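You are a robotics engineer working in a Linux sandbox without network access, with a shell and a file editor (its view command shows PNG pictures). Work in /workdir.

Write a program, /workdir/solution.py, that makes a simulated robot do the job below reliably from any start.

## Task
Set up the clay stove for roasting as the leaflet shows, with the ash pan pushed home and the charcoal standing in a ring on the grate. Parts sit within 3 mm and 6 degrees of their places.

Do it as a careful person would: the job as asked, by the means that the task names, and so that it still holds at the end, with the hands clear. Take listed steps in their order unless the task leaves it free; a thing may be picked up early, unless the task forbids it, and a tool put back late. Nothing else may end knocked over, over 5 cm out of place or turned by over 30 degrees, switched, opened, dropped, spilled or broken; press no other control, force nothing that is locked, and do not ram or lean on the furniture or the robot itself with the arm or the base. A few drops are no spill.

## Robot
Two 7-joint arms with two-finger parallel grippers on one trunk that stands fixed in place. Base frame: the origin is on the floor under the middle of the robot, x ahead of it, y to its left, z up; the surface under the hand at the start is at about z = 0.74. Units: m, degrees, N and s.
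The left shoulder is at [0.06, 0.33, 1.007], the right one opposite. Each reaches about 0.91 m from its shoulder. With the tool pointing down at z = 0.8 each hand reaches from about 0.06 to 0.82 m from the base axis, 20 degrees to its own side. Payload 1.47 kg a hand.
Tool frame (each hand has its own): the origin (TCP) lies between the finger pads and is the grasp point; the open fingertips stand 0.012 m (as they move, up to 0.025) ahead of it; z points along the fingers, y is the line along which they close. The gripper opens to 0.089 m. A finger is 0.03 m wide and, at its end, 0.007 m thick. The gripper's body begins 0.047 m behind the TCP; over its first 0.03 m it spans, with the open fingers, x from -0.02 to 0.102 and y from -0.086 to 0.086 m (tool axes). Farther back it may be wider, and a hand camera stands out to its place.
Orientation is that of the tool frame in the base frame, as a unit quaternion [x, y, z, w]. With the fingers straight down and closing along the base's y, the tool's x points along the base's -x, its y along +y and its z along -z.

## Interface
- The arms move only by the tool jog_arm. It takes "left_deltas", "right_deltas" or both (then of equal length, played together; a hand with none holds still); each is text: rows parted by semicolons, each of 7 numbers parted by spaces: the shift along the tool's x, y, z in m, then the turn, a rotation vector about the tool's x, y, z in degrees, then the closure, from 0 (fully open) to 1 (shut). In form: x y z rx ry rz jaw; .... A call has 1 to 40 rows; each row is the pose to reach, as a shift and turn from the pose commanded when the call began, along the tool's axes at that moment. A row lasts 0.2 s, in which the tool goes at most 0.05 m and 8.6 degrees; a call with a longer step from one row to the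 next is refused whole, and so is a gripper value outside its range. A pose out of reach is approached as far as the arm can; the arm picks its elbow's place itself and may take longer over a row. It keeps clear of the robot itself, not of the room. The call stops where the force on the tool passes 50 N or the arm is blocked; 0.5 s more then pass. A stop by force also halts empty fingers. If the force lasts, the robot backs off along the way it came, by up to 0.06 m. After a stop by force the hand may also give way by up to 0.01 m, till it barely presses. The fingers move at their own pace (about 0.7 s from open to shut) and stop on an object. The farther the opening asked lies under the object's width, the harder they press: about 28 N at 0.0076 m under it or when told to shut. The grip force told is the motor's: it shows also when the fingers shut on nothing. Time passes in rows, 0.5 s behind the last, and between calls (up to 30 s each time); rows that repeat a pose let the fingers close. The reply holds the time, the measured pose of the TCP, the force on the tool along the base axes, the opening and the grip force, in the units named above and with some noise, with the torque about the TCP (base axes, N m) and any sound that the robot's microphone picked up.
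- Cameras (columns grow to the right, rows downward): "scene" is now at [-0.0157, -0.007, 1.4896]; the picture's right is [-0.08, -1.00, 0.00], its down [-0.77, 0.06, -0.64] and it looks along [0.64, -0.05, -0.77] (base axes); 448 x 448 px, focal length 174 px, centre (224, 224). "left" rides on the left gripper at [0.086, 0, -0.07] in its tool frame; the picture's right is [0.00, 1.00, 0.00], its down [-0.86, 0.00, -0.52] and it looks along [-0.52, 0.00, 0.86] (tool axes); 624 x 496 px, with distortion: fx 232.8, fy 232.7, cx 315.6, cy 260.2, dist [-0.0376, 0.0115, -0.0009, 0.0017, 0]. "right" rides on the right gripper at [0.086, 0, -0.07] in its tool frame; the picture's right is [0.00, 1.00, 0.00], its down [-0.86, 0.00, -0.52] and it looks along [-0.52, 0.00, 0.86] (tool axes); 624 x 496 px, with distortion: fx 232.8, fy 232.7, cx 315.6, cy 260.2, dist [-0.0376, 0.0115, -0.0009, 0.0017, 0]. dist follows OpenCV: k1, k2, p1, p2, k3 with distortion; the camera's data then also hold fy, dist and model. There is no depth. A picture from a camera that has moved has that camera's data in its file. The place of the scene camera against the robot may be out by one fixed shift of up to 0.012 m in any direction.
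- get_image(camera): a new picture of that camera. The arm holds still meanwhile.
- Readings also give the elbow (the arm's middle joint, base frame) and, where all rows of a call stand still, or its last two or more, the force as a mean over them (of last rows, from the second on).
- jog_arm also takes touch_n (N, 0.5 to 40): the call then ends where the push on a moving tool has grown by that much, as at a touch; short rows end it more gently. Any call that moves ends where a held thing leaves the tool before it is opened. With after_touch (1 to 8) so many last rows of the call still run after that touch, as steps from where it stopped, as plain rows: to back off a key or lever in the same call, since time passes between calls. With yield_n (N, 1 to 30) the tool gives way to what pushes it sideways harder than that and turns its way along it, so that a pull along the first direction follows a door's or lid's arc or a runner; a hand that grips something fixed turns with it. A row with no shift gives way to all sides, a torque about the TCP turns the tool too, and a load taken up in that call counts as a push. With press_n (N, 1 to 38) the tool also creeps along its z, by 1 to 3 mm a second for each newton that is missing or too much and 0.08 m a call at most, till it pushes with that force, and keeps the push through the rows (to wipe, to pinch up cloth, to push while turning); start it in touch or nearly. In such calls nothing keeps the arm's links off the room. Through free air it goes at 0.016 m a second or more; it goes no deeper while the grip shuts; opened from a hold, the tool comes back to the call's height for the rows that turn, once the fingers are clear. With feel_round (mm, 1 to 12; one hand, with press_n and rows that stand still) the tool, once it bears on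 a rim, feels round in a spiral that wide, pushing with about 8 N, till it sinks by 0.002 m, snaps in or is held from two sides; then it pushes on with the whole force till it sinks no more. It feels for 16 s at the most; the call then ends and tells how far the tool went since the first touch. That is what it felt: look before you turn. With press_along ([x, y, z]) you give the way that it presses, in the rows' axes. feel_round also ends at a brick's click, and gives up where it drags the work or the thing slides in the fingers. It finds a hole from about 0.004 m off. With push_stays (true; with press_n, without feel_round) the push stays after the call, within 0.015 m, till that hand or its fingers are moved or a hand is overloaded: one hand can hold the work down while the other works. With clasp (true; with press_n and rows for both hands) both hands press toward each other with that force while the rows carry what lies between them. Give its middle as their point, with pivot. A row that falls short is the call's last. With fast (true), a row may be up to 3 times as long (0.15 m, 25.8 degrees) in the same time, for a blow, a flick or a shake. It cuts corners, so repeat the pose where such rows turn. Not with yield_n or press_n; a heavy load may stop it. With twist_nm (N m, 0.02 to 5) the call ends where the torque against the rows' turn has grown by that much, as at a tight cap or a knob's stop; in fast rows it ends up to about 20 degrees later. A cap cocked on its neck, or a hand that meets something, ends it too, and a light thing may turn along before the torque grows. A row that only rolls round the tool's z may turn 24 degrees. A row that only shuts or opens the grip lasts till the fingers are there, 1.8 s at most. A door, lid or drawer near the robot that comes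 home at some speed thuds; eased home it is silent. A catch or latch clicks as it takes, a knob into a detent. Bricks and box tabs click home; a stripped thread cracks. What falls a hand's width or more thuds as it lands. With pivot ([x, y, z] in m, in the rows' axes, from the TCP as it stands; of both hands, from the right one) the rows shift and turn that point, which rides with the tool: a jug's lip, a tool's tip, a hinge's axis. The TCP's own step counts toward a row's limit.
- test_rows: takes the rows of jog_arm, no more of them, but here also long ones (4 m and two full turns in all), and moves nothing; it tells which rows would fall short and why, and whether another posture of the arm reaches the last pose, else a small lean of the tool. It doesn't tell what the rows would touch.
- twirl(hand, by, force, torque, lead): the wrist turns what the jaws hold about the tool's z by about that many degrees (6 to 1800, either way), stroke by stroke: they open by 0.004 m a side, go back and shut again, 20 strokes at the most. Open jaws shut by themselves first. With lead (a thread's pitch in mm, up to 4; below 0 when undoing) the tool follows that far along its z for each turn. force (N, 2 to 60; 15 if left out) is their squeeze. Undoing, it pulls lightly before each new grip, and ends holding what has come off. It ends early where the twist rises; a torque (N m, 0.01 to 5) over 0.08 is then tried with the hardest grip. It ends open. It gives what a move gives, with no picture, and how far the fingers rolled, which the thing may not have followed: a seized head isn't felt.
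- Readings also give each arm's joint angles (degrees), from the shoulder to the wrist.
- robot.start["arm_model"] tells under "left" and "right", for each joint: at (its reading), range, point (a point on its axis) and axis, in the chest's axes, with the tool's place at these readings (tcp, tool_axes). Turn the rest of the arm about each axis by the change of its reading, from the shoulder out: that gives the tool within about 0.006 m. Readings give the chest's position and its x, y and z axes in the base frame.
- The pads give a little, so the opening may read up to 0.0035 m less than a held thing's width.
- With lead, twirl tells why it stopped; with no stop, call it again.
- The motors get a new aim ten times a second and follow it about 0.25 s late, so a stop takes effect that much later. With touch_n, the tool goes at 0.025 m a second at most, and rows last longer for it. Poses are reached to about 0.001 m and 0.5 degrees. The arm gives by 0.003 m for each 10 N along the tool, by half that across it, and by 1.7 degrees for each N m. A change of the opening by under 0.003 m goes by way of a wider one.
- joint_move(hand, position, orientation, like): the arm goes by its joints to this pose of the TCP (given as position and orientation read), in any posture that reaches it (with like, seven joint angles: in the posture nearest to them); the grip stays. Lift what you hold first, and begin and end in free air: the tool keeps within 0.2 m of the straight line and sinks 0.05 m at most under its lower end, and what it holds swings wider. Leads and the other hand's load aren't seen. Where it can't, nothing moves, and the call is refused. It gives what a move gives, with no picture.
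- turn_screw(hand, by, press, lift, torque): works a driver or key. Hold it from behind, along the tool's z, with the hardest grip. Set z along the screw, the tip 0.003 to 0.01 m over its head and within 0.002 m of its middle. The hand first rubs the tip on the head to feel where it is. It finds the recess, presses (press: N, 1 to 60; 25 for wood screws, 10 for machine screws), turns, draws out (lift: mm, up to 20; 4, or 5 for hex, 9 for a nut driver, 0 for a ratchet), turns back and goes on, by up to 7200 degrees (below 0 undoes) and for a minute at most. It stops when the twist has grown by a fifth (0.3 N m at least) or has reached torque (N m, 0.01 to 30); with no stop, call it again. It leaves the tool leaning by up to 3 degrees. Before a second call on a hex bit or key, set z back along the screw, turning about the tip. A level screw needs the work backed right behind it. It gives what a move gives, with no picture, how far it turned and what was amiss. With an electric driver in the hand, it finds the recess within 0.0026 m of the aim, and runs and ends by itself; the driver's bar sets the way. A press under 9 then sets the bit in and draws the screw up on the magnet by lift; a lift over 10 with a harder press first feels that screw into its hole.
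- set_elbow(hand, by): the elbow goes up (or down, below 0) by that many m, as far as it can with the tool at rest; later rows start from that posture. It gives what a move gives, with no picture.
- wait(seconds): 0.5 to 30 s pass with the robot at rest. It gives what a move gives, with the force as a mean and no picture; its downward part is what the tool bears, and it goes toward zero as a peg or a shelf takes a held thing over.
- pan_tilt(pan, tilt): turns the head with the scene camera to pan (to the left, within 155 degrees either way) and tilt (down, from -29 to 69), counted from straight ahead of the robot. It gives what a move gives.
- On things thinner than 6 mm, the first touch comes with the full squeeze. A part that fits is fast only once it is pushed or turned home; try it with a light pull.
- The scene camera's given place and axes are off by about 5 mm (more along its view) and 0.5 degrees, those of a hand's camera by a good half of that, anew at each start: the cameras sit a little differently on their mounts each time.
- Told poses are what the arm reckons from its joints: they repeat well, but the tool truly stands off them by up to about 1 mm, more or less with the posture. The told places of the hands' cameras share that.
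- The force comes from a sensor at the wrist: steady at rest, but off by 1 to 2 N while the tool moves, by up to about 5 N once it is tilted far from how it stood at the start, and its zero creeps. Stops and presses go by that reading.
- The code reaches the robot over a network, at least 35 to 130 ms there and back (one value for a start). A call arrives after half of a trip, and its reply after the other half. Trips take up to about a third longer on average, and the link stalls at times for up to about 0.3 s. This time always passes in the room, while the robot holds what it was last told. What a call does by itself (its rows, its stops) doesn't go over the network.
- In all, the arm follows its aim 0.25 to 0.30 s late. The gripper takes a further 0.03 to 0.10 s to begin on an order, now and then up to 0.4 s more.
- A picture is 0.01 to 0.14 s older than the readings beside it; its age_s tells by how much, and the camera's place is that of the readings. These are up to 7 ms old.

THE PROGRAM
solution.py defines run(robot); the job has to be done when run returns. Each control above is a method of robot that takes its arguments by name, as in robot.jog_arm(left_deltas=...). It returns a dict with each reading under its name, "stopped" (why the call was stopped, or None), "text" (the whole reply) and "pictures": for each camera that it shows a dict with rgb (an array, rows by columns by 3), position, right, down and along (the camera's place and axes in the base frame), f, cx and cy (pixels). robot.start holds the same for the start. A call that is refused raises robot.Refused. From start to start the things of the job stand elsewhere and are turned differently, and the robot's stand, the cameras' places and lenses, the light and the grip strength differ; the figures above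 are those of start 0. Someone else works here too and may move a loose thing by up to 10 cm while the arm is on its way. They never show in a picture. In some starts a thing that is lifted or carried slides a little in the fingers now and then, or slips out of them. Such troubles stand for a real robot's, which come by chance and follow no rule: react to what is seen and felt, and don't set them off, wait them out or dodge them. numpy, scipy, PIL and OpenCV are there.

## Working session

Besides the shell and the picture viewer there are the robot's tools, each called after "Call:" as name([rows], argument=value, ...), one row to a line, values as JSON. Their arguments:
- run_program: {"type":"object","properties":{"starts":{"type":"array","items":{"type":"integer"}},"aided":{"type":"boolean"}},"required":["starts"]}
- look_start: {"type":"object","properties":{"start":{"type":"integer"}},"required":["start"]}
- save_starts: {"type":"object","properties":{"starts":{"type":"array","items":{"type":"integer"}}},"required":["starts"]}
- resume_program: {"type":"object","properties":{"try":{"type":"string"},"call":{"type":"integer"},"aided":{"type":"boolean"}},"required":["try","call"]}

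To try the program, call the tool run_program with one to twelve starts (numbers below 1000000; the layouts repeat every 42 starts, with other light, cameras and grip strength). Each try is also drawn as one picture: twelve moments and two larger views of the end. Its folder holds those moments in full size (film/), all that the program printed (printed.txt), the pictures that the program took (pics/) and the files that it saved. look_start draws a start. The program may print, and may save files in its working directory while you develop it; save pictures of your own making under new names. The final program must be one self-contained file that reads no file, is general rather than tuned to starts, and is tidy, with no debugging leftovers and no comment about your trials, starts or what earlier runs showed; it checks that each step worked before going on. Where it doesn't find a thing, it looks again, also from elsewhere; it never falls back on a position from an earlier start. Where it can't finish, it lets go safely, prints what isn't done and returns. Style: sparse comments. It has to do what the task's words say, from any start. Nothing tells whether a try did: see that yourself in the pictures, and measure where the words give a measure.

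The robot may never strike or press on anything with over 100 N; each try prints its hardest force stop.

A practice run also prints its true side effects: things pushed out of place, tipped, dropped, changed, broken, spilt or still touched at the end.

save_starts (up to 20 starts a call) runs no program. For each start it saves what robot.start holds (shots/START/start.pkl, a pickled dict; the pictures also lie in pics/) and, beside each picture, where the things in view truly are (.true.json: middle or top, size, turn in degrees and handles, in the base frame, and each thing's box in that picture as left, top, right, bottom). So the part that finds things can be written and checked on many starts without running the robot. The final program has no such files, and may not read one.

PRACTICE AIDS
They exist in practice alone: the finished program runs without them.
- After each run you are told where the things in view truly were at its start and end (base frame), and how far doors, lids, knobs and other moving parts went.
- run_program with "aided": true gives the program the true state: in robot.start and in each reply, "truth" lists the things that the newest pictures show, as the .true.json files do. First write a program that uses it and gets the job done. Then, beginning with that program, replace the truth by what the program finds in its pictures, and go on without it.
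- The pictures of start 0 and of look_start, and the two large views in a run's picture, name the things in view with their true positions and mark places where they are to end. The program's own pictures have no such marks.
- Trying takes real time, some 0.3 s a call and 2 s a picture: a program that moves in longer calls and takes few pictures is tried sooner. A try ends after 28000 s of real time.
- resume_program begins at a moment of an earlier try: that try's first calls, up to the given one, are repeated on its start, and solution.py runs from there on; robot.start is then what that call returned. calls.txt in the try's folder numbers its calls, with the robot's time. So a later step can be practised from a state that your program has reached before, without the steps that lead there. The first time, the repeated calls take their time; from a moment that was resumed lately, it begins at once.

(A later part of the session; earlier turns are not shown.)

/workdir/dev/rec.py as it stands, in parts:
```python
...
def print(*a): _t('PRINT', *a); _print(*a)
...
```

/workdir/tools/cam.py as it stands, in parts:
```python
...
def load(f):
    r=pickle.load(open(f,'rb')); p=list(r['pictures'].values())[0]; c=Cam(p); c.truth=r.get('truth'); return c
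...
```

View /workdir/runs/012_start0/film.png

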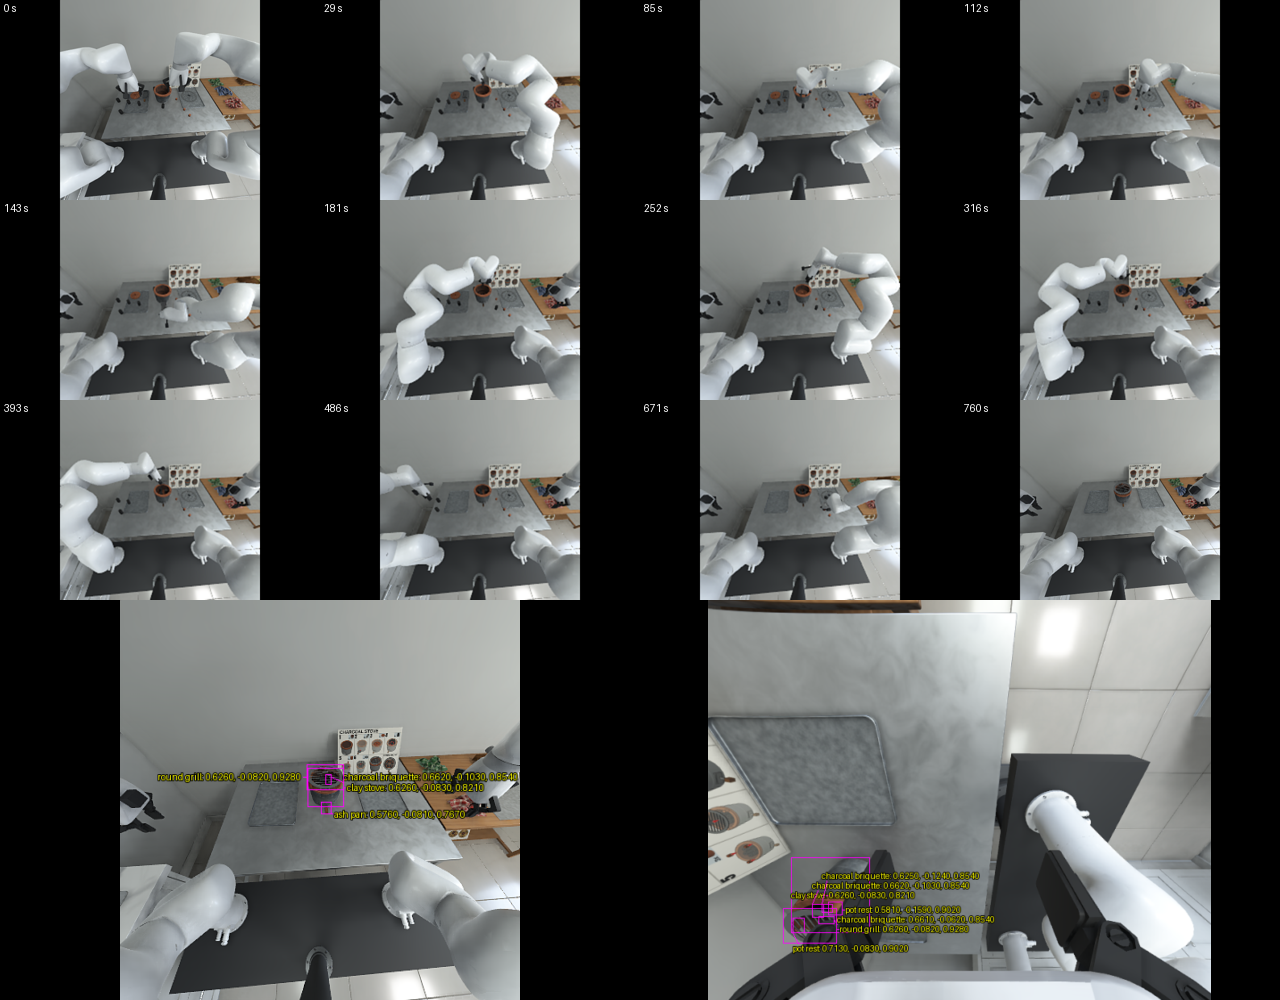

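```bash
cd /workdir; ls runs/012_start0; wc runs/012_start0/trace.txt; grep -v -E '^\s*[0-9.]+\s+(#|view)' runs/012_start0/trace.txt | cut -c1-260 | head -150
```

```text
calls.txt
film
film.png
log.pkl
pics
printed.txt
solution.py
trace.txt
  540  8002 49889 runs/012_start0/trace.txt
  15.4    fit calibrate [-2.0, 1.0, -0.3] [0.0, 0.0, 0.0] 0.85
  15.4    fit calibrate [0.2, 0.1, -0.0] [0.0, -0.0, 0.1] 0.84
  25.1    fit calibrate [2.6, 2.6, -1.2] [0.0, 0.0, 0.0] 0.96
  25.1    fit calibrate [0.2, 0.0, -0.0] [0.0, -0.1, 0.0] 0.96
  29.2    fit find_stove stove (0.6250,-0.0839,0.7400,29.9) 1.00 d [-0.5, -0.9, 0.0] 0.1
  29.2 SURVEY False stov(0.625,-0.084,-90) tray(0.605,0.219,87) tray(0.622,-0.424,90) leaf(0.869,-0.398,-91) ash (0.669,0.133,-92) grat(0.694,0.260,28) gril(0.634,-0.421,65) pot (0.591,-0.255,1) pot (0.363,-0.347,-0) briq(0.541,0.194,-17) briq(0.779,0.014,24) 
  47.1 PRINT Looking again, as the left hand cannot reach there.
  64.5 SURVEY True stov(0.625,-0.083,-90) tray(0.604,0.220,87) tray(0.623,-0.424,90) leaf(0.869,-0.398,-91) ash (0.669,0.133,-92) grat(0.694,0.260,27) gril(0.634,-0.420,64) pot (0.591,-0.253,2) pot (0.363,-0.346,-0) pot (0.439,-0.311,-1) briq(0.542,0.194,-17) 
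  64.5 MOVE briquette  right (0.4882,-0.0764,0.7400,14.0) -> (0.4550,-0.2235,0.7400,0.0) seat None pitch 15 w 0.031 cost 1.2 1.8s
  89.7    fit take briquette (0.4882,-0.0791,0.7400,11.8) 1.00 d [-0.6, -2.6, 0.0] -2.2
  89.7    fit take briquette (0.4883,-0.0779,0.7400,24.6) 0.70 d [-0.7, -1.3, 0.0] -9.3
  89.7    fit take briquette (0.4882,-0.0792,0.7400,10.9) 1.00 d [0.3, -2.8, 0.0] 17.0
 112.1 MOVE ash pan  right (0.6694,0.1332,0.7450,-92.3) -> (0.5759,-0.0828,0.7540,-90.1) seat 0 pitch 28 w 0.017 cost 2.6 1.5s
 125.6    fit take ash pan (0.6695,0.1307,0.7450,-92.7) 0.81 d [2.5, 0.2, 0.0] -0.4
 142.7    fit in_hand [0.1, -0.1, 3.9] [0.0, 0.1, -0.0] 0.76
 171.2    fit see_stove stove (0.6246,-0.0842,0.7400,-90.1) 0.99 d [1.4, -0.2, 0.0] -0.0
 171.2    fit inspect ash pan (0.5742,-0.0834,0.7540,-90.1) 0.91 d [-0.7, -1.5, 0.0] -0.0
 171.2 MOVE grate  left (0.6943,0.2601,0.7450,27.5) -> (0.6246,-0.0842,0.8150,29.9) seat 1 pitch 15 w 0.018 cost 1.0 0.2s
 178.9    fit see_stove stove (0.6253,-0.0821,0.7400,-90.1) 1.00 d [-2.1, 0.7, 0.0] 0.0
 191.6    fit take grate (0.6949,0.2604,0.7450,27.2) 1.00 d [0.7, 0.1, 0.0] -0.3
 203.2    fit in_hand [0.1, -0.1, 1.0] [0.0, -0.1, -0.2] 0.77
 203.2    fit see_stove stove (0.6263,-0.0825,0.7400,-90.1) 1.00 d [0.4, 1.0, 0.0] -0.0
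 215.1    fit see_stove stove (0.6261,-0.0821,0.7400,-90.1) 1.00 d [-0.4, -0.2, 0.0] -0.1
 215.1    fit inspect grate (0.6264,-0.0845,0.8150,-90.4) 0.98 d [2.5, 0.3, 0.0] -0.3
 215.1 MOVE grate  right (0.6264,-0.0845,0.8150,-90.4) -> (0.6261,-0.0821,0.8150,-90.1) seat 1 pitch 0 w 0.018 cost 0.7 0.2s
 220.2    fit see_stove stove (0.6252,-0.0836,0.7400,-90.1) 1.00 d [1.6, -0.9, 0.0] 0.0
 229.4    fit take grate (0.6253,-0.0859,0.8150,-90.4) 0.85 d [1.4, -1.1, 0.0] 0.0
 238.8    fit in_hand [-1.5, -0.1, 1.4] [0.0, 0.5, -0.5] 0.84
 238.8    fit see_stove stove (0.6251,-0.0839,0.7400,-90.1) 0.98 d [0.3, -0.1, 0.0] -0.0
 250.3    fit see_stove stove (0.6248,-0.0837,0.7400,-90.0) 1.00 d [-0.2, -0.3, 0.0] 0.1
 250.3    fit inspect grate (0.6256,-0.0817,0.8150,-90.4) 1.00 d [-2.0, 0.9, 0.0] -0.4
 250.3 MOVE grate  right (0.6256,-0.0817,0.8150,-90.4) -> (0.6248,-0.0837,0.8150,150.0) seat 1 pitch 0 w 0.018 cost 0.7 0.2s
 258.7    fit take grate (0.6261,-0.0815,0.8150,-90.4) 0.88 d [-0.2, 0.5, 0.0] -0.1
 271.3    fit in_hand [-0.8, 0.2, 1.0] [0.2, 0.3, 0.3] 0.85
 271.3    fit see_stove stove (0.6250,-0.0836,0.7400,-90.4) 0.96 d [-0.1, 0.2, 0.0] -0.4
 283.2    fit see_stove stove (0.6251,-0.0835,0.7400,-90.1) 1.00 d [-0.2, 0.1, 0.0] 0.3
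 283.2    fit inspect grate (0.6257,-0.0831,0.8150,-90.0) 0.99 d [-0.4, 0.6, 0.0] 0.1
 283.2 MOVE briquette  left (0.7783,0.0136,0.7400,25.8) -> (0.6607,-0.0630,0.8280,89.9) seat 4 pitch 30 w 0.031 cost 3.5 0.1s
 297.7    fit take briquette (0.7790,0.0136,0.7400,25.6) 1.00 d [0.6, -0.3, 0.0] -0.2
 297.7    fit take briquette (0.7790,0.0136,0.7400,26.9) 1.00 d [0.5, -0.5, 0.0] -18.9
 297.7    fit take briquette (0.7790,0.0136,0.7400,24.2) 1.00 d [0.7, -0.1, 0.0] 18.4
 307.5    fit in_hand [-0.1, -0.1, -0.0] [0.0, -0.3, 0.0] 0.93
 307.5    fit see_stove stove (0.6253,-0.0819,0.7400,-89.9) 0.98 d [-1.6, 0.2, 0.0] 0.2
 317.4    fit see_stove stove (0.6258,-0.0821,0.7400,-90.1) 1.00 d [0.3, 0.5, 0.0] -0.2
 317.4    fit inspect briquette (0.6607,-0.0612,0.8280,29.8) 0.87 d [-0.3, 0.7, 0.0] -0.0
 317.4 MOVE briquette  right (0.4550,-0.2235,0.7400,0.0) -> (0.6257,-0.1231,0.8280,-150.1) seat 2 pitch 0 w 0.031 cost 0.7 0.2s
 331.1    fit take briquette (0.4561,-0.2229,0.7400,-0.1) 1.00 d [1.1, 0.6, 0.0] -0.1
 331.1    fit take briquette (0.4550,-0.2230,0.7400,15.2) 0.64 d [0.1, 0.5, 0.0] -4.8
 331.1    fit take briquette (0.4568,-0.2229,0.7400,-12.6) 0.78 d [1.5, 1.2, 0.0] 7.4
 344.4    fit in_hand [0.2, -0.0, 0.7] [0.0, -0.1, 0.0] 0.47
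 344.4    fit see_stove stove (0.6251,-0.0840,0.7400,-90.1) 0.98 d [1.9, -0.7, 0.0] 0.1
 354.5    fit see_stove stove (0.6248,-0.0838,0.7400,-90.0) 1.00 d [-0.2, -0.3, 0.0] 0.0
 354.5    fit inspect briquette (0.6597,-0.0629,0.8280,29.6) 0.94 d [-0.3, 0.7, 0.0] -0.4
 354.5    fit inspect briquette (0.6245,-0.1241,0.8280,-89.7) 1.00 d [-0.7, -0.3, 0.0] 0.3
 354.5 MOVE briquette  left (0.5416,0.1940,0.7450,-16.7) -> (0.5893,-0.0633,0.8280,30.0) seat 6 pitch 0 w 0.031 cost 1.0 0.1s
 369.3    fit take briquette (0.5417,0.1933,0.7450,-16.2) 1.00 d [0.3, -0.6, 0.0] 0.5
 369.3    fit take briquette (0.5411,0.1933,0.7450,-6.3) 0.80 d [-0.5, -0.6, 0.0] -9.5
 369.3    fit take briquette (0.5427,0.1928,0.7450,-33.4) 0.63 d [1.6, -0.2, 0.0] 3.3
 380.6    fit in_hand [0.0, -0.0, 0.0] [0.0, -0.3, 0.0] 0.61
 380.6    fit see_stove stove (0.6259,-0.0826,0.7400,-90.0) 1.00 d [-1.2, 1.1, 0.0] 0.0
 391.2    fit see_stove stove (0.6263,-0.0820,0.7400,-90.1) 1.00 d [-0.5, 0.4, 0.0] -0.1
 391.2    fit inspect briquette (0.6611,-0.0612,0.8280,30.3) 0.91 d [-0.5, 0.7, 0.0] 0.4
 391.2    fit inspect briquette (0.6259,-0.1224,0.8280,-90.0) 1.00 d [-0.7, -0.3, 0.0] 0.1
 391.2    fit inspect briquette (0.5912,-0.0608,0.8280,149.8) 1.00 d [0.0, -0.7, 0.0] -0.1
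 391.2 MOVE briquette  left (0.5730,0.3185,0.7450,7.8) -> (0.6264,-0.0410,0.8280,89.9) seat 5 pitch 0 w 0.031 cost 2.4 0.1s
 402.1    fit take briquette (0.5730,0.3182,0.7450,7.7) 1.00 d [-0.0, -0.3, 0.0] -0.1
 402.1    fit take briquette (0.5725,0.3180,0.7450,16.5) 0.81 d [-0.7, -0.2, 0.0] -11.3
 402.1    fit take briquette (0.5742,0.3180,0.7450,-8.0) 0.64 d [1.2, -0.3, 0.0] 4.2
 414.0    fit in_hand [0.2, -0.0, -0.7] [0.0, -0.2, -0.0] 0.69
 414.0    fit see_stove stove (0.6256,-0.0821,0.7400,-89.9) 0.99 d [0.1, -0.7, 0.0] 0.2
 424.4    fit see_stove stove (0.6255,-0.0819,0.7400,-90.1) 1.00 d [-0.2, -0.1, 0.0] -0.2
 424.4    fit inspect briquette (0.6604,-0.0610,0.8280,29.6) 0.94 d [-0.3, 0.7, 0.0] -0.3
 424.4    fit inspect briquette (0.6252,-0.1222,0.8280,-90.2) 1.00 d [-0.7, -0.2, 0.0] -0.1
 424.4    fit inspect briquette (0.5906,-0.0606,0.8280,151.1) 1.00 d [-0.1, -0.9, 0.0] 1.2
 424.4    fit inspect briquette (0.6247,-0.0405,0.8280,89.4) 0.97 d [0.4, 0.9, 0.0] -0.5
 424.4 MOVE briquette  left (0.4470,0.3774,0.7400,0.1) -> (0.3550,0.1765,0.7400,0.0) seat None pitch 0 w 0.031 cost 3.1 1.7s
 437.0    fit take briquette (0.4457,0.3758,0.7400,1.1) 1.00 d [-1.3, -1.6, 0.0] 1.0
 437.0    fit take briquette (0.4452,0.3757,0.7400,9.7) 0.79 d [-2.2, -0.9, 0.0] -10.4
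 437.0    fit take briquette (0.4467,0.3758,0.7400,-17.0) 0.64 d [0.3, -1.6, 0.0] 2.8
 441.0 PRINT Looking again, as the fingers missed the briquette.
 471.3    fit see_stove stove (0.6254,-0.0836,0.7400,-90.2) 1.00 d [1.1, -0.1, 0.0] -0.0
 471.3    fit inspect briquette (0.6602,-0.0628,0.8280,30.2) 0.92 d [-0.4, 0.8, 0.0] 0.4
 471.3    fit inspect briquette (0.6250,-0.1239,0.8280,-88.7) 1.00 d [-0.7, -0.3, 0.0] 1.5
 471.3    fit inspect briquette (0.5904,-0.0624,0.8280,149.2) 1.00 d [-0.1, -0.8, 0.0] -0.6
 471.3    fit inspect briquette (0.6245,-0.0423,0.8280,89.6) 1.00 d [0.4, 1.0, 0.0] -0.2
 471.3 SURVEY True stov(0.625,-0.084,-90) tray(0.604,0.220,87) tray(0.623,-0.423,90) leaf(0.869,-0.398,-91) gril(0.634,-0.420,61) pot (0.363,-0.346,1) pot (0.439,-0.311,-1) pot (0.590,-0.253,0) briq(0.613,0.451,38) briq(0.481,0.426,-2)
 471.3 MOVE briquette  left (0.4809,0.4260,0.7400,-1.8) -> (0.3550,0.1768,0.7400,0.0) seat None pitch 0 w 0.031 cost 3.3 1.9s
 491.0    fit take briquette (0.4796,0.4248,0.7400,-2.4) 1.00 d [-1.3, -1.2, 0.0] -0.6
 491.0    fit take briquette (0.4792,0.4239,0.7400,12.0) 0.73 d [-2.3, -1.4, 0.0] -6.2
 491.0    fit take briquette (0.4802,0.4256,0.7400,-16.3) 0.68 d [-0.5, -0.7, 0.0] 5.5
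 513.1 MOVE briquette  right (0.3550,0.1768,0.7400,0.0) -> (0.5898,-0.1040,0.8280,149.8) seat 7 pitch 0 w 0.031 cost 2.6 0.1s
 527.1    fit take briquette (0.3550,0.1754,0.7400,-0.3) 1.00 d [-0.0, -1.4, 0.0] -0.3
 527.1    fit take briquette (0.3545,0.1741,0.7400,15.0) 0.64 d [-1.4, -2.3, 0.0] -5.0
 527.1    fit take briquette (0.3550,0.1755,0.7400,-2.6) 0.94 d [0.4, -1.2, 0.0] 17.4
 540.2    fit in_hand [0.1, 0.0, 0.2] [0.0, -0.2, -0.0] 0.58
 540.2    fit see_stove stove (0.6248,-0.0842,0.7400,-90.0) 0.99 d [0.6, -0.6, 0.0] 0.2
 550.3    fit see_stove stove (0.6249,-0.0843,0.7400,-90.0) 1.00 d [0.1, 0.1, 0.0] 0.0
 550.3    fit inspect briquette (0.6596,-0.0633,0.8280,30.2) 0.93 d [-0.4, 0.8, 0.0] 0.2
 550.3    fit inspect briquette (0.6246,-0.1246,0.8280,-89.4) 1.00 d [-0.7, -0.3, 0.0] 0.6
 550.3    fit inspect briquette (0.5897,-0.0631,0.8280,151.3) 1.00 d [0.0, -0.7, 0.0] 1.3
 550.3    fit inspect briquette (0.6241,-0.0427,0.8280,91.8) 0.90 d [0.6, 0.8, 0.0] 1.8
 550.3    fit inspect briquette (0.5894,-0.1045,0.8280,-150.8) 1.00 d [-0.2, -0.3, 0.0] -0.8
 550.3 MOVE briquette  left (0.6132,0.4506,0.7400,38.2) -> (0.3550,0.1768,0.7400,0.0) seat None pitch 0 w 0.031 cost 3.6 1.1s
 564.2    fit take briquette (0.6121,0.4504,0.7400,40.1) 1.00 d [-1.0, 0.6, 0.0] 1.9
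 564.2    fit take briquette (0.6121,0.4504,0.7400,40.9) 1.00 d [-0.8, 0.8, 0.0] -17.3
 564.2    fit take briquette (0.6120,0.4517,0.7400,23.2) 0.65 d [-0.8, 1.4, 0.0] 5.0
 587.2 MOVE briquette  right (0.3550,0.1768,0.7400,0.0) -> (0.6604,-0.1048,0.8280,90.0) seat 3 pitch 0 w 0.031 cost 2.6 0.1s
 601.1    fit take briquette (0.3561,0.1758,0.7400,-0.3) 1.00 d [1.1, -1.0, 0.0] -0.3
 601.1    fit take briquette (0.3560,0.1758,0.7400,1.7) 1.00 d [0.6, -1.3, 0.0] -18.3
 601.1    fit take briquette (0.3561,0.1759,0.7400,-1.9) 1.00 d [1.4, -0.5, 0.0] 18.1
 613.1    fit in_hand [-0.1, 0.0, 0.2] [-0.0, -0.1, 0.0] 0.62
 613.1    fit see_stove stove (0.6252,-0.0838,0.7400,-89.9) 1.00 d [-0.5, 0.3, 0.0] 0.0
 623.7    fit see_stove stove (0.6248,-0.0837,0.7400,-90.1) 1.00 d [-0.1, -0.4, 0.0] -0.2
 623.7    fit inspect briquette (0.6597,-0.0627,0.8280,30.7) 0.98 d [-0.2, 0.8, 0.0] 0.8
 623.7    fit inspect briquette (0.6244,-0.1240,0.8280,-90.2) 1.00 d [-0.6, -0.3, 0.0] -0.1
 623.7    fit inspect briquette (0.5897,-0.0623,0.8280,148.4) 1.00 d [0.1, -0.8, 0.0] -1.5
 623.7    fit inspect briquette (0.6240,-0.0422,0.8280,91.2) 1.00 d [0.5, 0.9, 0.0] 1.3
 623.7    fit inspect briquette (0.5893,-0.1037,0.8280,-149.0) 1.00 d [-0.2, -0.3, 0.0] 1.1
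 623.7    fit inspect briquette (0.6606,-0.1037,0.8280,-30.8) 1.00 d [0.0, 0.6, 0.0] -0.7
 623.7 MOVE pot rest  right (0.5902,-0.2525,0.7400,0.1) -> (0.5809,-0.1594,0.8900,69.9) seat 10 pitch 0 w 0.024 cost 0.1 0.3s
 637.2    fit take pot rest (0.5915,-0.2543,0.7400,0.1) 1.00 d [1.4, -1.8, 0.0] -0.0
 648.5    fit in_hand [-0.4, -0.1, 0.9] [0.0, -0.3, -0.0] 0.61
 648.5    fit see_stove stove (0.6250,-0.0840,0.7400,-90.2) 0.97 d [0.3, 0.2, 0.0] -0.1
 656.3    fit see_stove stove (0.6249,-0.0840,0.7400,-90.2) 1.00 d [-0.0, -0.0, 0.0] 0.0
 656.3    fit inspect briquette (0.6599,-0.0630,0.8280,29.8) 0.87 d [-0.3, 0.8, 0.0] 0.0
 656.3    fit inspect briquette (0.6246,-0.1242,0.8280,-89.2) 1.00 d [-0.8, -0.2, 0.0] 1.0
 656.3    fit inspect briquette (0.5900,-0.0627,0.8280,149.5) 1.00 d [-0.1, -0.8, 0.0] -0.4
 656.3    fit inspect briquette (0.6242,-0.0426,0.8280,89.2) 1.00 d [0.4, 0.8, 0.0] -0.6
 656.3    fit inspect briquette (0.5897,-0.1040,0.8280,-149.4) 1.00 d [-0.5, -0.2, 0.0] 0.7
 656.3    fit inspect briquette (0.6607,-0.1040,0.8280,-29.7) 1.00 d [0.0, 0.6, 0.0] 0.5
 656.3    fit inspect pot rest (0.5812,-0.1584,0.8900,-90.2) 0.64 d [-1.3, 0.2, 0.0] 0.0
 656.3 MOVE pot rest  right (0.4387,-0.3109,0.7400,-1.3) -> (0.5814,-0.0081,0.8900,69.8) seat 9 pitch 15 w 0.024 cost 2.1 0.2s
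 667.6    fit take pot rest (0.4381,-0.3115,0.7400,-1.3) 0.67 d [-0.6, -0.6, 0.0] 0.0
 680.3    fit in_hand [0.3, 0.2, -1.1] [-0.0, 0.3, -0.0] 0.69
 680.3    fit see_stove stove (0.6245,-0.0843,0.7400,-89.6) 0.92 d [0.3, -0.4, 0.0] 0.6
 689.3    fit see_stove stove (0.6245,-0.0836,0.7400,-90.1) 1.00 d [-0.6, 0.1, 0.0] -0.5
 689.3    fit inspect briquette (0.6595,-0.0628,0.8280,31.0) 0.97 d [-0.3, 0.7, 0.0] 1.0
 689.3    fit inspect briquette (0.6242,-0.1240,0.8280,-90.3) 1.00 d [-0.6, -0.3, 0.0] -0.2
 689.3    fit inspect briquette (0.5895,-0.0623,0.8280,149.8) 1.00 d [0.0, -0.9, 0.0] -0.1
 689.3    fit inspect briquette (0.6238,-0.0423,0.8280,91.3) 0.98 d [0.4, 0.8, 0.0] 1.3
 689.3    fit inspect briquette (0.5889,-0.1038,0.8280,-149.1) 1.00 d [-0.1, -0.3, 0.0] 0.9
 689.3    fit inspect briquette (0.6603,-0.1037,0.8280,-31.0) 1.00 d [-0.0, 0.5, 0.0] -0.9
 689.3    fit inspect pot rest (0.5810,-0.1582,0.8900,-90.1) 0.65 d [-1.1, 0.3, 0.0] 0.0
 689.3    fit inspect pot rest (0.5808,-0.0090,0.8900,-90.1) 0.72 d [1.2, -0.1, 0.0] 0.0
 689.3 MOVE pot rest  right (0.3632,-0.3455,0.7400,1.3) -> (0.7120,-0.0837,0.8900,149.9) seat 8 pitch 15 w 0.024 cost 0.6 0.2s
 703.2    fit take pot rest (0.3618,-0.3471,0.7400,1.3) 1.00 d [-1.4, -1.5, 0.0] 0.0
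 716.2    fit in_hand [0.2, -0.0, -0.5] [0.0, 0.2, 0.0] 0.66
 716.2    fit see_stove stove (0.6251,-0.0841,0.7400,-90.2) 0.97 d [0.4, 0.6, 0.0] -0.1
 724.4    fit see_stove stove (0.6246,-0.0838,0.7400,-90.2) 1.00 d [-0.3, -0.5, 0.0] 0.0
 724.4    fit inspect briquette (0.6596,-0.0629,0.8280,31.0) 0.98 d [-0.3, 0.7, 0.0] 1.1
```

```bash
cd /workdir && tail -32 runs/012_start0/trace.txt | cut -c1-200; echo; awk '$1>=112 && $1<=216' runs/012_start0/trace.txt | cut -c1-200; ls -la --time-style=full-iso runs/012_start0 | head -20
```

```text
 724.4    fit inspect briquette (0.6244,-0.1241,0.8280,-89.8) 1.00 d [-0.8, -0.1, 0.0] 0.4
 724.4    fit inspect briquette (0.5896,-0.0626,0.8280,149.4) 1.00 d [-0.0, -0.8, 0.0] -0.5
 724.4    fit inspect briquette (0.6238,-0.0424,0.8280,90.5) 0.99 d [0.4, 0.9, 0.0] 0.6
 724.4    fit inspect briquette (0.5893,-0.1039,0.8280,-151.0) 1.00 d [-0.3, -0.1, 0.0] -0.9
 724.4    fit inspect briquette (0.6602,-0.1038,0.8280,-29.5) 1.00 d [-0.1, 0.6, 0.0] 0.7
 724.4    fit inspect pot rest (0.5810,-0.1581,0.8900,-90.2) 0.62 d [-1.4, 0.4, 0.0] 0.0
 724.4    fit inspect pot rest (0.5809,-0.0094,0.8900,-90.2) 0.77 d [1.5, -0.2, 0.0] 0.0
 724.4    fit inspect pot rest (0.7106,-0.0844,0.8900,-90.2) 0.80 d [0.4, -1.6, 0.0] 0.0
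 724.4 MOVE grill  right (0.6342,-0.4200,0.7450,61.0) -> (0.6246,-0.0838,0.9140,-90.2) seat 11 pitch 0 w 0.008 cost 0.0 0.0s
 726.0    #357 grip r [0.5833, -0.1081, 1.025] w 0.0249 F [-1.2, -1.2, -1.1] M [0.21, -0.22, 0.04] j7 -11.5 
 729.2    #358 travel r [0.634, -0.4199, 1.0248] w 0.0249 F [-0.6, 0.1, -0.1] M [0.0, -0.08, 0.02] j7 110.3 
 730.2    #359 slide r [0.6339, -0.4197, 0.9756] w 0.0249 F [-0.5, -0.4, 0.0] M [0.06, -0.07, 0.03] j7 110.1 
 736.7    #360 probe r [0.6348, -0.4199, 0.8276] w 0.0249 F [-0.6, -0.1, 0.0] M [0.03, -0.08, 0.02] j7 109.8 
 736.7    view 74 r take
 736.7    fit take grill (0.6335,-0.4232,0.7450,62.3) 0.63 d [-3.1, -0.9, 0.0] 1.3
 739.5    #362 probe r [0.6335, -0.4225, 0.7775] w 0.0249 F [-0.5, -0.3, -0.2] M [0.06, -0.06, 0.03] j7 109.1 
 740.5    #363 grip r [0.6334, -0.4228, 0.7778] w 0.008 F [-0.6, -0.7, 1.1] M [-0.21, 0.07, 0.03] j7 109.1 
 743.1    #364 slide r [0.6333, -0.4233, 1.0238] w 0.008 F [-0.5, -0.3, -4.3] M [0.06, -0.08, 0.01] j7 108.4 
 747.3    #365 travel r [0.6248, -0.0833, 1.0245] w 0.008 F [-0.5, -0.4, -4.0] M [0.08, -0.08, 0.01] j7 -65.5 
 748.4    #366 slide r [0.6246, -0.0835, 0.9873] w 0.008 F [-0.6, -0.2, -3.8] M [0.04, -0.08, 0.02] j7 -65.4 
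 748.4    view 75 r set_down
 748.4    fit in_hand [-0.5, 0.2, 0.9] [-0.0, -0.6, 0.1] 0.79
 748.4    fit see_stove stove (0.6252,-0.0837,0.7400,-90.2) 0.50 d [-0.1, 0.6, 0.0] 0.0
 751.1    #368 probe r [0.6253, -0.0827, 0.9469] w 0.008 F [-0.6, -0.4, -2.4] M [0.07, -0.09, 0.02] j7 -65.9 TOUCH
 752.1    #369 grip r [0.6254, -0.0827, 0.9471] w 0.0148 F [-0.5, -0.3, -0.2] M [0.05, -0.08, 0.03] j7 -65.9 
 753.3    #370 slide r [0.6248, -0.0829, 1.025] w 0.0148 F [-0.7, -0.6, -0.4] M [0.1, -0.09, 0.01] j7 -65.9 
 754.7    #371 grip r [0.6248, -0.0827, 1.0249] w 0.0883 F [-0.7, -0.2, -0.3] M [0.05, -0.09, 0.02] j7 -65.9 
 756.0    #372 travel r [0.6251, -0.1321, 1.025] w 0.0883 F [-0.7, -2.8, -0.8] M [0.46, -0.09, -0.03] j7 -83.8 
 756.0    view 76 r inspect
 756.0    fit inspect grill (0.6247,-0.0824,0.9140,-89.9) 0.91 d [-1.3, -0.5, 0.0] 0.3
 759.7    #374 travel r [0.2799, -0.4944, 1.0796] w 0.0883 F [-0.5, -0.2, -0.1] M [0.05, -0.06, 0.01] j7 53.4 
 759.7 PRINT The stove is set up.

 112.1    #51 slide r [0.4515, -0.222, 1.025] w 0.038 F [-0.2, 0.8, -0.6] M [-0.12, -0.06, -0.01] j7 -125.6 
 112.1 MOVE ash pan  right (0.6694,0.1332,0.7450,-92.3) -> (0.5759,-0.0828,0.7540,-90.1) seat 0 pitch 28 w 0.017 cost 2.6 1.5s
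 114.6    #52 grip r [0.4518, -0.2219, 1.0249] w 0.0333 F [-0.4, 0.9, -0.5] M [-0.14, -0.07, -0.01] j7 -125.5 
 117.4    #53 travel r [0.5854, 0.1358, 1.0243] w 0.0333 F [-0.8, 0.6, -1.0] M [-0.08, -0.19, -0.02] j7 -123.4 
 118.4    #54 slide r [0.5854, 0.1357, 0.976] w 0.0333 F [-0.5, 0.6, -0.5] M [-0.07, -0.12, -0.03] j7 -120.4 
 125.6    #55 probe r [0.5852, 0.1369, 0.8296] w 0.0333 F [-0.9, 0.6, -1.1] M [-0.07, -0.2, -0.03] j7 -112.4 
 125.6    view 21 r take
 125.6    fit take ash pan (0.6695,0.1307,0.7450,-92.7) 0.81 d [2.5, 0.2, 0.0] -0.4
 128.4    #57 probe r [0.5854, 0.1348, 0.7795] w 0.0333 F [-0.4, 0.8, -0.8] M [-0.09, -0.12, -0.03] j7 -109.1 
 129.8    #58 grip r [0.5853, 0.1348, 0.7795] w 0.0181 F [-0.6, 0.7, -0.9] M [-0.1, -0.14, -0.05] j7 -109.0 
 132.4    #59 slide r [0.5849, 0.1346, 1.0245] w 0.0181 F [-0.8, 0.5, -2.2] M [-0.06, -0.08, -0.02] j7 -122.8 
 134.7    #60 travel r [0.344, -0.0821, 1.025] w 0.0181 F [-0.6, 0.4, -2.0] M [-0.04, -0.07, -0.01] j7 -121.5 
 142.7    #61 probe r [0.3438, -0.0825, 0.8429] w 0.0181 F [-1.2, 0.6, -2.1] M [-0.07, -0.13, -0.03] j7 -90.5 
 142.7    view 22 r push_in
 142.7    fit in_hand [0.1, -0.1, 3.9] [0.0, 0.1, -0.0] 0.76
 145.3    #63 probe r [0.3424, -0.0824, 0.7964] w 0.0181 F [-0.7, 0.4, -2.2] M [-0.04, -0.08, -0.01] j7 -66.1 
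 147.8    #64 probe r [0.3734, -0.0824, 0.795] w 0.0181 F [-1.6, 0.7, -2.6] M [-0.07, -0.02, 0.04] j7 -67.7 TOUCH
 148.7    #65 slide r [0.3651, -0.0825, 0.7961] w 0.0181 F [-0.7, 0.4, -2.3] M [-0.03, -0.08, -0.02] j7 -66.4 
 150.0    #66 probe r [0.367, -0.085, 0.7957] w 0.0181 F [-1.1, 0.5, -2.5] M [-0.03, -0.08, 0.02] j7 -66.7 TOUCH
 150.8    #67 slide r [0.3594, -0.0845, 0.7961] w 0.0181 F [-0.7, 0.4, -2.1] M [-0.05, -0.08, -0.01] j7 -66.2 
 152.4    #68 probe r [0.3676, -0.0797, 0.7955] w 0.0181 F [-0.6, 0.3, -2.1] M [-0.02, -0.06, -0.01] j7 -66.9 TOUCH
 153.2    #69 slide r [0.3592, -0.08, 0.7958] w 0.0181 F [-0.7, 0.7, -2.1] M [-0.07, -0.07, -0.03] j7 -66.4 
 154.7    #70 probe r [0.3671, -0.0827, 0.7984] w 0.0181 F [-1.2, 0.6, -2.5] M [-0.06, -0.04, -0.03] j7 -68.7 TOUCH
 155.6    #71 slide r [0.3586, -0.0826, 0.799] w 0.0181 F [-0.6, 0.4, -2.1] M [-0.05, -0.06, -0.02] j7 -68.0 
 162.1    #72 probe r [0.4913, -0.0823, 0.7933] w 0.0181 F [-1.1, 0.4, -2.1] M [-0.04, -0.08, -0.02] j7 -80.2 TOUCH
 163.0    #73 slide r [0.488, -0.0823, 0.7923] w 0.0181 F [-0.8, 0.3, -2.0] M [-0.04, -0.07, -0.02] j7 -79.3 
 164.1    #74 probe r [0.4914, -0.0825, 0.7917] w 0.0181 F [-1.1, 0.6, -2.3] M [-0.06, -0.06, -0.02] j7 -79.8 TOUCH
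 165.1    #75 grip r [0.4914, -0.0824, 0.7918] w 0.0243 F [-0.8, 0.3, -1.2] M [-0.03, -0.2, -0.01] j7 -79.8 
 165.9    #76 slide r [0.4766, -0.083, 0.8178] w 0.0243 F [-1.1, 0.3, -1.0] M [-0.03, -0.23, -0.01] j7 -86.6 
 168.3    #77 slide r [0.4764, -0.0824, 1.0251] w 0.0243 F [-0.5, 0.4, -1.0] M [-0.05, -0.15, -0.01] j7 -136.1 
 169.5    #78 grip r [0.4773, -0.0826, 1.0255] w 0.0887 F [-0.8, 0.3, -1.0] M [-0.03, -0.18, -0.01] j7 -136.1 
 171.2    #79 travel r [0.5689, -0.124, 1.0257] w 0.0887 F [-0.4, -2.3, -0.4] M [0.35, -0.05, -0.08] j7 -108.2 
 171.2    view 23 r inspect
 171.2    fit see_stove stove (0.6246,-0.0842,0.7400,-90.1) 0.99 d [1.4, -0.2, 0.0] -0.0
 171.2    fit inspect ash pan (0.5742,-0.0834,0.7540,-90.1) 0.91 d [-0.7, -1.5, 0.0] -0.0
 171.2 MOVE grate  left (0.6943,0.2601,0.7450,27.5) -> (0.6246,-0.0842,0.8150,29.9) seat 1 pitch 15 w 0.018 cost 1.0 0.2s
 175.5    #81 travel r [0.2803, -0.4938, 1.0804] w 0.0887 F [-0.1, 0.1, 0.2] M [0.0, -0.01, 0.01] j7 53.2 
 178.9    #82 travel l [0.578, -0.0959, 1.0252] w 0.0887 F [0.1, 0.2, -0.1] M [-0.01, 0.01, -0.01] j7 64.0 
 178.9    view 24 l carry
 178.9    fit see_stove stove (0.6253,-0.0821,0.7400,-90.1) 1.00 d [-2.1, 0.7, 0.0] 0.0
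 181.3    #84 grip l [0.5777, -0.097, 1.0253] w 0.0336 F [0.0, 0.3, -0.1] M [-0.04, -0.01, -0.01] j7 64.0 
 184.3    #85 travel l [0.6919, 0.2636, 1.0247] w 0.0336 F [0.2, 0.2, -0.2] M [-0.04, 0.02, -0.01] j7 -52.1 
 185.5    #86 slide l [0.6916, 0.2635, 0.9789] w 0.0336 F [0.0, -0.1, -0.2] M [0.0, -0.01, 0.01] j7 -53.2 
 191.6    #87 probe l [0.6918, 0.2637, 0.8401] w 0.0336 F [0.3, 0.3, -0.2] M [-0.06, 0.02, 0.0] j7 -56.6 
 191.6    view 25 l take
 191.6    fit take grate (0.6949,0.2604,0.7450,27.2) 1.00 d [0.7, 0.1, 0.0] -0.3
 194.4    #89 probe l [0.6921, 0.2635, 0.7901] w 0.0336 F [0.1, 0.3, 0.0] M [-0.05, 0.01, 0.0] j7 -57.7 
 195.6    #90 grip l [0.6919, 0.2634, 0.79] w 0.0181 F [-0.4, -0.1, 0.1] M [-0.04, 0.04, 0.0] j7 -57.8 
 198.2    #91 slide l [0.6917, 0.2636, 1.0242] w 0.0181 F [0.1, 0.1, -3.0] M [0.0, 0.0, 0.0] j7 -51.7 
 199.7    #92 travel l [0.6222, -0.0815, 1.025] w 0.0181 F [-0.2, -0.1, -2.5] M [0.0, 0.0, 0.02] j7 -15.2 
 201.3    #93 slide l [0.6225, -0.0808, 0.9951] w 0.0181 F [0.2, 0.2, -2.7] M [-0.02, 0.02, 0.0] j7 -15.4 
 203.2    #94 probe l [0.622, -0.0814, 0.9636] w 0.0181 F [0.2, 0.4, -2.6] M [-0.05, 0.03, -0.01] j7 -15.6 
 203.2    view 26 l set_down
 203.2    fit in_hand [0.1, -0.1, 1.0] [0.0, -0.1, -0.2] 0.77
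 203.2    fit see_stove stove (0.6263,-0.0825,0.7400,-90.1) 1.00 d [0.4, 1.0, 0.0] -0.0
 208.5    #96 probe l [0.6232, -0.0819, 0.8602] w 0.0181 F [-0.1, 0.3, -2.2] M [-0.05, -0.05, 0.01] j7 -17.1 TOUCH
 210.3    #97 grip l [0.6228, -0.0814, 0.859] w 0.0253 F [0.2, 0.4, -0.1] M [-0.06, 0.01, 0.0] j7 -17.2 
 212.3    #98 slide l [0.6227, -0.0811, 1.024] w 0.0253 F [0.0, 0.2, 0.2] M [-0.02, -0.01, 0.01] j7 -15.5 
 213.7    #99 grip l [0.6227, -0.081, 1.0238] w 0.0887 F [-0.1, 0.1, -0.1] M [-0.02, -0.02, 0.01] j7 -15.5 
 215.1    #100 travel l [0.5917, -0.0479, 1.0244] w 0.0887 F [0.0, 0.1, 0.0] M [-0.02, -0.02, 0.01] j7 -13.4 
 215.1    view 27 l inspect
 215.1    fit see_stove stove (0.6261,-0.0821,0.7400,-90.1) 1.00 d [-0.4, -0.2, 0.0] -0.1
 215.1    fit inspect grate (0.6264,-0.0845,0.8150,-90.4) 0.98 d [2.5, 0.3, 0.0] -0.3
 215.1 MOVE grate  right (0.6264,-0.0845,0.8150,-90.4) -> (0.6261,-0.0821,0.8150,-90.1) seat 1 pitch 0 w 0.018 cost 0.7 0.2s
total 30716
drwxr-xr-x  4 agent agent     4096 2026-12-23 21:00:50.967390200 +0000 .
drwxr-xr-x 33 agent agent     4096 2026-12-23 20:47:09.467427093 +0000 ..
-rw-r--r--  1 agent agent     7742 1970-01-01 00:00:00.000000000 +0000 calls.txt
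drwxr-xr-x  2 agent agent     4096 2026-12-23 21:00:50.935390201 +0000 film
-rw-r--r--  1 agent agent   955329 1970-01-01 00:00:00.000000000 +0000 film.png
-rw-r--r--  1 agent agent 30327643 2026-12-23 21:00:24.011391411 +0000 log.pkl
drwxr-xr-x  2 agent agent     4096 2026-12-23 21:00:20.313236445 +0000 pics
-rw-r--r--  1 agent agent      125 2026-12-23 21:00:23.988670613 +0000 printed.txt
-rw-r--r--  1 agent agent    78958 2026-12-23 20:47:09.474071978 +0000 solution.py
-rw-r--r--  1 agent agent    49889 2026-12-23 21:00:23.993081646 +0000 trace.txt
```

```bash
cd /workdir && cat tools/data.py | head -80; python - <<'E'
import pickle
L=pickle.load(open('runs/012_start0/log.pkl','rb'))
for i in (21,22,23,25,26,27):
    v=L['views'][i]; print(i,v['tag'],v['hand'])
    for t in v['truth'] or []:
        if any(k in str(t) for k in ('pan','grate','stove')): print('   ',t)
E
```

```text
import pickle, glob, numpy as np, cv2, os
from scipy.spatial.transform import Rotation
def module(*extra):
    import types, sys
    m=types.ModuleType('sol'); sys.modules['sol']=m
    for f in sorted(glob.glob('/workdir/src/s*.py')): exec(compile(open(f).read(),f,'exec'),m.__dict__)
    return m
def views(m,path,mounts=None):
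    D=pickle.load(open(path,'rb')); out=[]
    for e in D['log']:
        p=dict(e['pic']); p['rgb']=cv2.imdecode(p['rgb'],1); h=e['hand']; r=e['read']
        tool=m.frame(r[h+'_position'],Rotation.from_quat(r[h+'_orientation']).as_matrix())
        v=m.View(p,tool,r[h+'_width'],np.eye(4) if mounts is None else mounts[h]); v.hand=h; v.tag=e['tag']; v.truth=e['truth']; v.reading=r
        out.append(v)
    return out
def alltruth(V):
    T={}
    for v in V:
        for t in v.truth or []:
            if 'foot_top_z' not in t: continue
            if not any(k[0]==t['name'] and np.linalg.norm(np.array(k[1])-t['centre'])<0.004 for k in T): T[(t['name'],tuple(t['centre']))]=t
    return list(T.values())
def draw(m,v,items,scale=2,crop=None,gamma=0.7):
    im=cv2.resize((255*(v.rgb/255.)**gamma).astype(np.uint8),None,fx=scale,fy=scale,interpolation=cv2.INTER_CUBIC)
    for edges,pose,col in items:
        pts,px,n,c=m.spread(v,edges,pose,2.0)
        for p in px:
            q=(p+.5)*scale-.5
            if abs(q).max()<5000: cv2.circle(im,(int(q[0]*8),int(q[1]*8)),6,col,-1,cv2.LINE_AA,3)
    if crop is not None:
        x,y,r=crop; x=int(x*scale); y=int(y*scale); r=int(r*scale)
        im=cv2.getRectSubPix(im,(2*r,2*r),(x,y))
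    return im[::-1,::-1]
def save(f,ims,cols=3):
    ims=[np.ascontiguousarray(i) for i in ims]
    while len(ims)%cols: ims.append(np.zeros_like(ims[0]))
    cv2.imwrite('/workdir/v/'+f,np.vstack([np.hstack(ims[i:i+cols]) for i in range(0,len(ims),cols)])[:,:,::-1])

def calibrated(m,path):
    V=views(m,path)
    N=np.mean([m.inverse(v.tool)@v.told for v in V],0); N=m.frame(N[:3,3],Rotation.from_matrix(N[:3,:3]).as_matrix())
    for v in V: v.tool=v.told@m.inverse(N)
    for h in('left','right'):
        mount,sh=m.calibrate([v for v in V if v.hand==h and v.width>.08 and v.tag in('start','V1','V3','V4','park')][:5])
        for v in V:
            if v.hand==h: v.remount(mount)
    return V
def oldviews(m,pattern,hand=None):
    """single-picture pickles of the early experiments; width is guessed"""
    out=[]
    for f in sorted(glob.glob(pattern)):
        r=pickle.load(open(f,'rb')); h,p=list(r['pictures'].items())[0]
        if h=='scene': continue
        v=m.View(p,np.eye(4),0.0887,np.eye(4)); N=m.frame((0.0862,0,-0.069),np.array([[0,1,0],[-.8557,0,-.5175],[-.5175,0,.8557]]).T)
        v.tool=v.told@m.inverse(N); v.hand=h; v.tag=os.path.basename(f)[5:-4]; v.truth=r.get('truth'); out.append(v)
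    return out
def tpose(m,t): return m.upright([*t['centre'][:2],t['foot_top_z'][0]],t['yaw'])
def ortho(m,v,T,z,w,h,res):
    gx,gy=np.meshgrid((np.arange(w)-w/2+.5)*res,-(np.arange(h)-h/2+.5)*res)
    return v.read(v.rgb,v.project(m.carried(T,np.dstack([gx,gy,np.full_like(gx,z)]))))
def quick(m,k,tags=('start','V1','V2','V3','S0','V4','park')):
    f=f'/workdir/runs/010_start{k}/log.pkl'
    V=views(m,f,pickle.load(open('/workdir/dev/mounts.pkl','rb'))[f]); T=alltruth(V)
    return [v for v in V if v.tag in tags],T
STARTS=(44,46,47,50,55,57,60,66,68,75,80,83)
21 take right
    {'name': 'clay stove', 'centre': [0.625, -0.083, 0.821], 'size': [0.198, 0.198, 0.162], 'yaw': -90.0, 'tilt': 0, 'foot_top_z': [0.74, 0.902]}
    {'name': 'ash pan', 'centre': [0.67, 0.133, 0.758], 'size': [0.056, 0.178, 0.026], 'yaw': -93.0, 'tilt': 0, 'foot_top_z': [0.745, 0.771]}
    {'name': 'clay grate', 'centre': [0.694, 0.26, 0.762], 'size': [0.128, 0.128, 0.034], 'yaw': -93.0, 'tilt': 0, 'foot_top_z': [0.745, 0.779]}
22 push_in right
    {'name': 'clay stove', 'centre': [0.625, -0.083, 0.821], 'size': [0.198, 0.198, 0.162], 'yaw': -90.0, 'tilt': 0, 'foot_top_z': [0.74, 0.902]}
    {'name': 'ash pan', 'centre': [0.429, -0.081, 0.821], 'size': [0.056, 0.178, 0.026], 'yaw': -90.0, 'tilt': 0, 'foot_top_z': [0.808, 0.835]}
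    {'name': 'clay grate', 'centre': [0.694, 0.26, 0.762], 'size': [0.128, 0.128, 0.034], 'yaw': -93.0, 'tilt': 0, 'foot_top_z': [0.745, 0.779]}
23 inspect right
    {'name': 'clay stove', 'centre': [0.626, -0.083, 0.821], 'size': [0.198, 0.198, 0.162], 'yaw': -90.0, 'tilt': 0, 'foot_top_z': [0.74, 0.902]}
    {'name': 'ash pan', 'centre': [0.576, -0.081, 0.767], 'size': [0.056, 0.178, 0.026], 'yaw': -90.0, 'tilt': 0, 'foot_top_z': [0.754, 0.78]}
    {'name': 'clay grate', 'centre': [0.694, 0.26, 0.762], 'size': [0.128, 0.128, 0.034], 'yaw': -93.0, 'tilt': 0, 'foot_top_z': [0.745, 0.779]}
25 take left
    {'name': 'clay stove', 'centre': [0.626, -0.083, 0.821], 'size': [0.198, 0.198, 0.162], 'yaw': -90.0, 'tilt': 0, 'foot_top_z': [0.74, 0.902]}
    {'name': 'ash pan', 'centre': [0.576, -0.081, 0.767], 'size': [0.056, 0.178, 0.026], 'yaw': -90.0, 'tilt': 0, 'foot_top_z': [0.754, 0.78]}
    {'name': 'clay grate', 'centre': [0.694, 0.26, 0.762], 'size': [0.128, 0.128, 0.034], 'yaw': -93.0, 'tilt': 0, 'foot_top_z': [0.745, 0.779]}
26 set_down left
    {'name': 'clay stove', 'centre': [0.626, -0.083, 0.821], 'size': [0.198, 0.198, 0.162], 'yaw': -90.0, 'tilt': 0, 'foot_top_z': [0.74, 0.902]}
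    {'name': 'ash pan', 'centre': [0.576, -0.081, 0.767], 'size': [0.056, 0.178, 0.026], 'yaw': -90.0, 'tilt': 0, 'foot_top_z': [0.754, 0.78]}
    {'name': 'clay grate', 'centre': [0.624, -0.085, 0.935], 'size': [0.128, 0.128, 0.034], 'yaw': -90.0, 'tilt': 0, 'foot_top_z': [0.918, 0.953]}
    {'name': 'stove leaflet', 'centre': [0.895, -0.4, 0.873], 'size': [0.42, 0.193, 0.265], 'yaw': -90.0, 'tilt': 0, 'foot_top_z': [0.74, 1.005]}
27 inspect left
    {'name': 'clay stove', 'centre': [0.626, -0.083, 0.821], 'size': [0.198, 0.198, 0.162], 'yaw': -90.0, 'tilt': 0, 'foot_top_z': [0.74, 0.902]}
    {'name': 'ash pan', 'centre': [0.576, -0.081, 0.767], 'size': [0.056, 0.178, 0.026], 'yaw': -90.0, 'tilt': 0, 'foot_top_z': [0.754, 0.78]}
    {'name': 'clay grate', 'centre': [0.626, -0.086, 0.832], 'size': [0.128, 0.128, 0.034], 'yaw': -90.0, 'tilt': 0, 'foot_top_z': [0.815, 0.849]}
```

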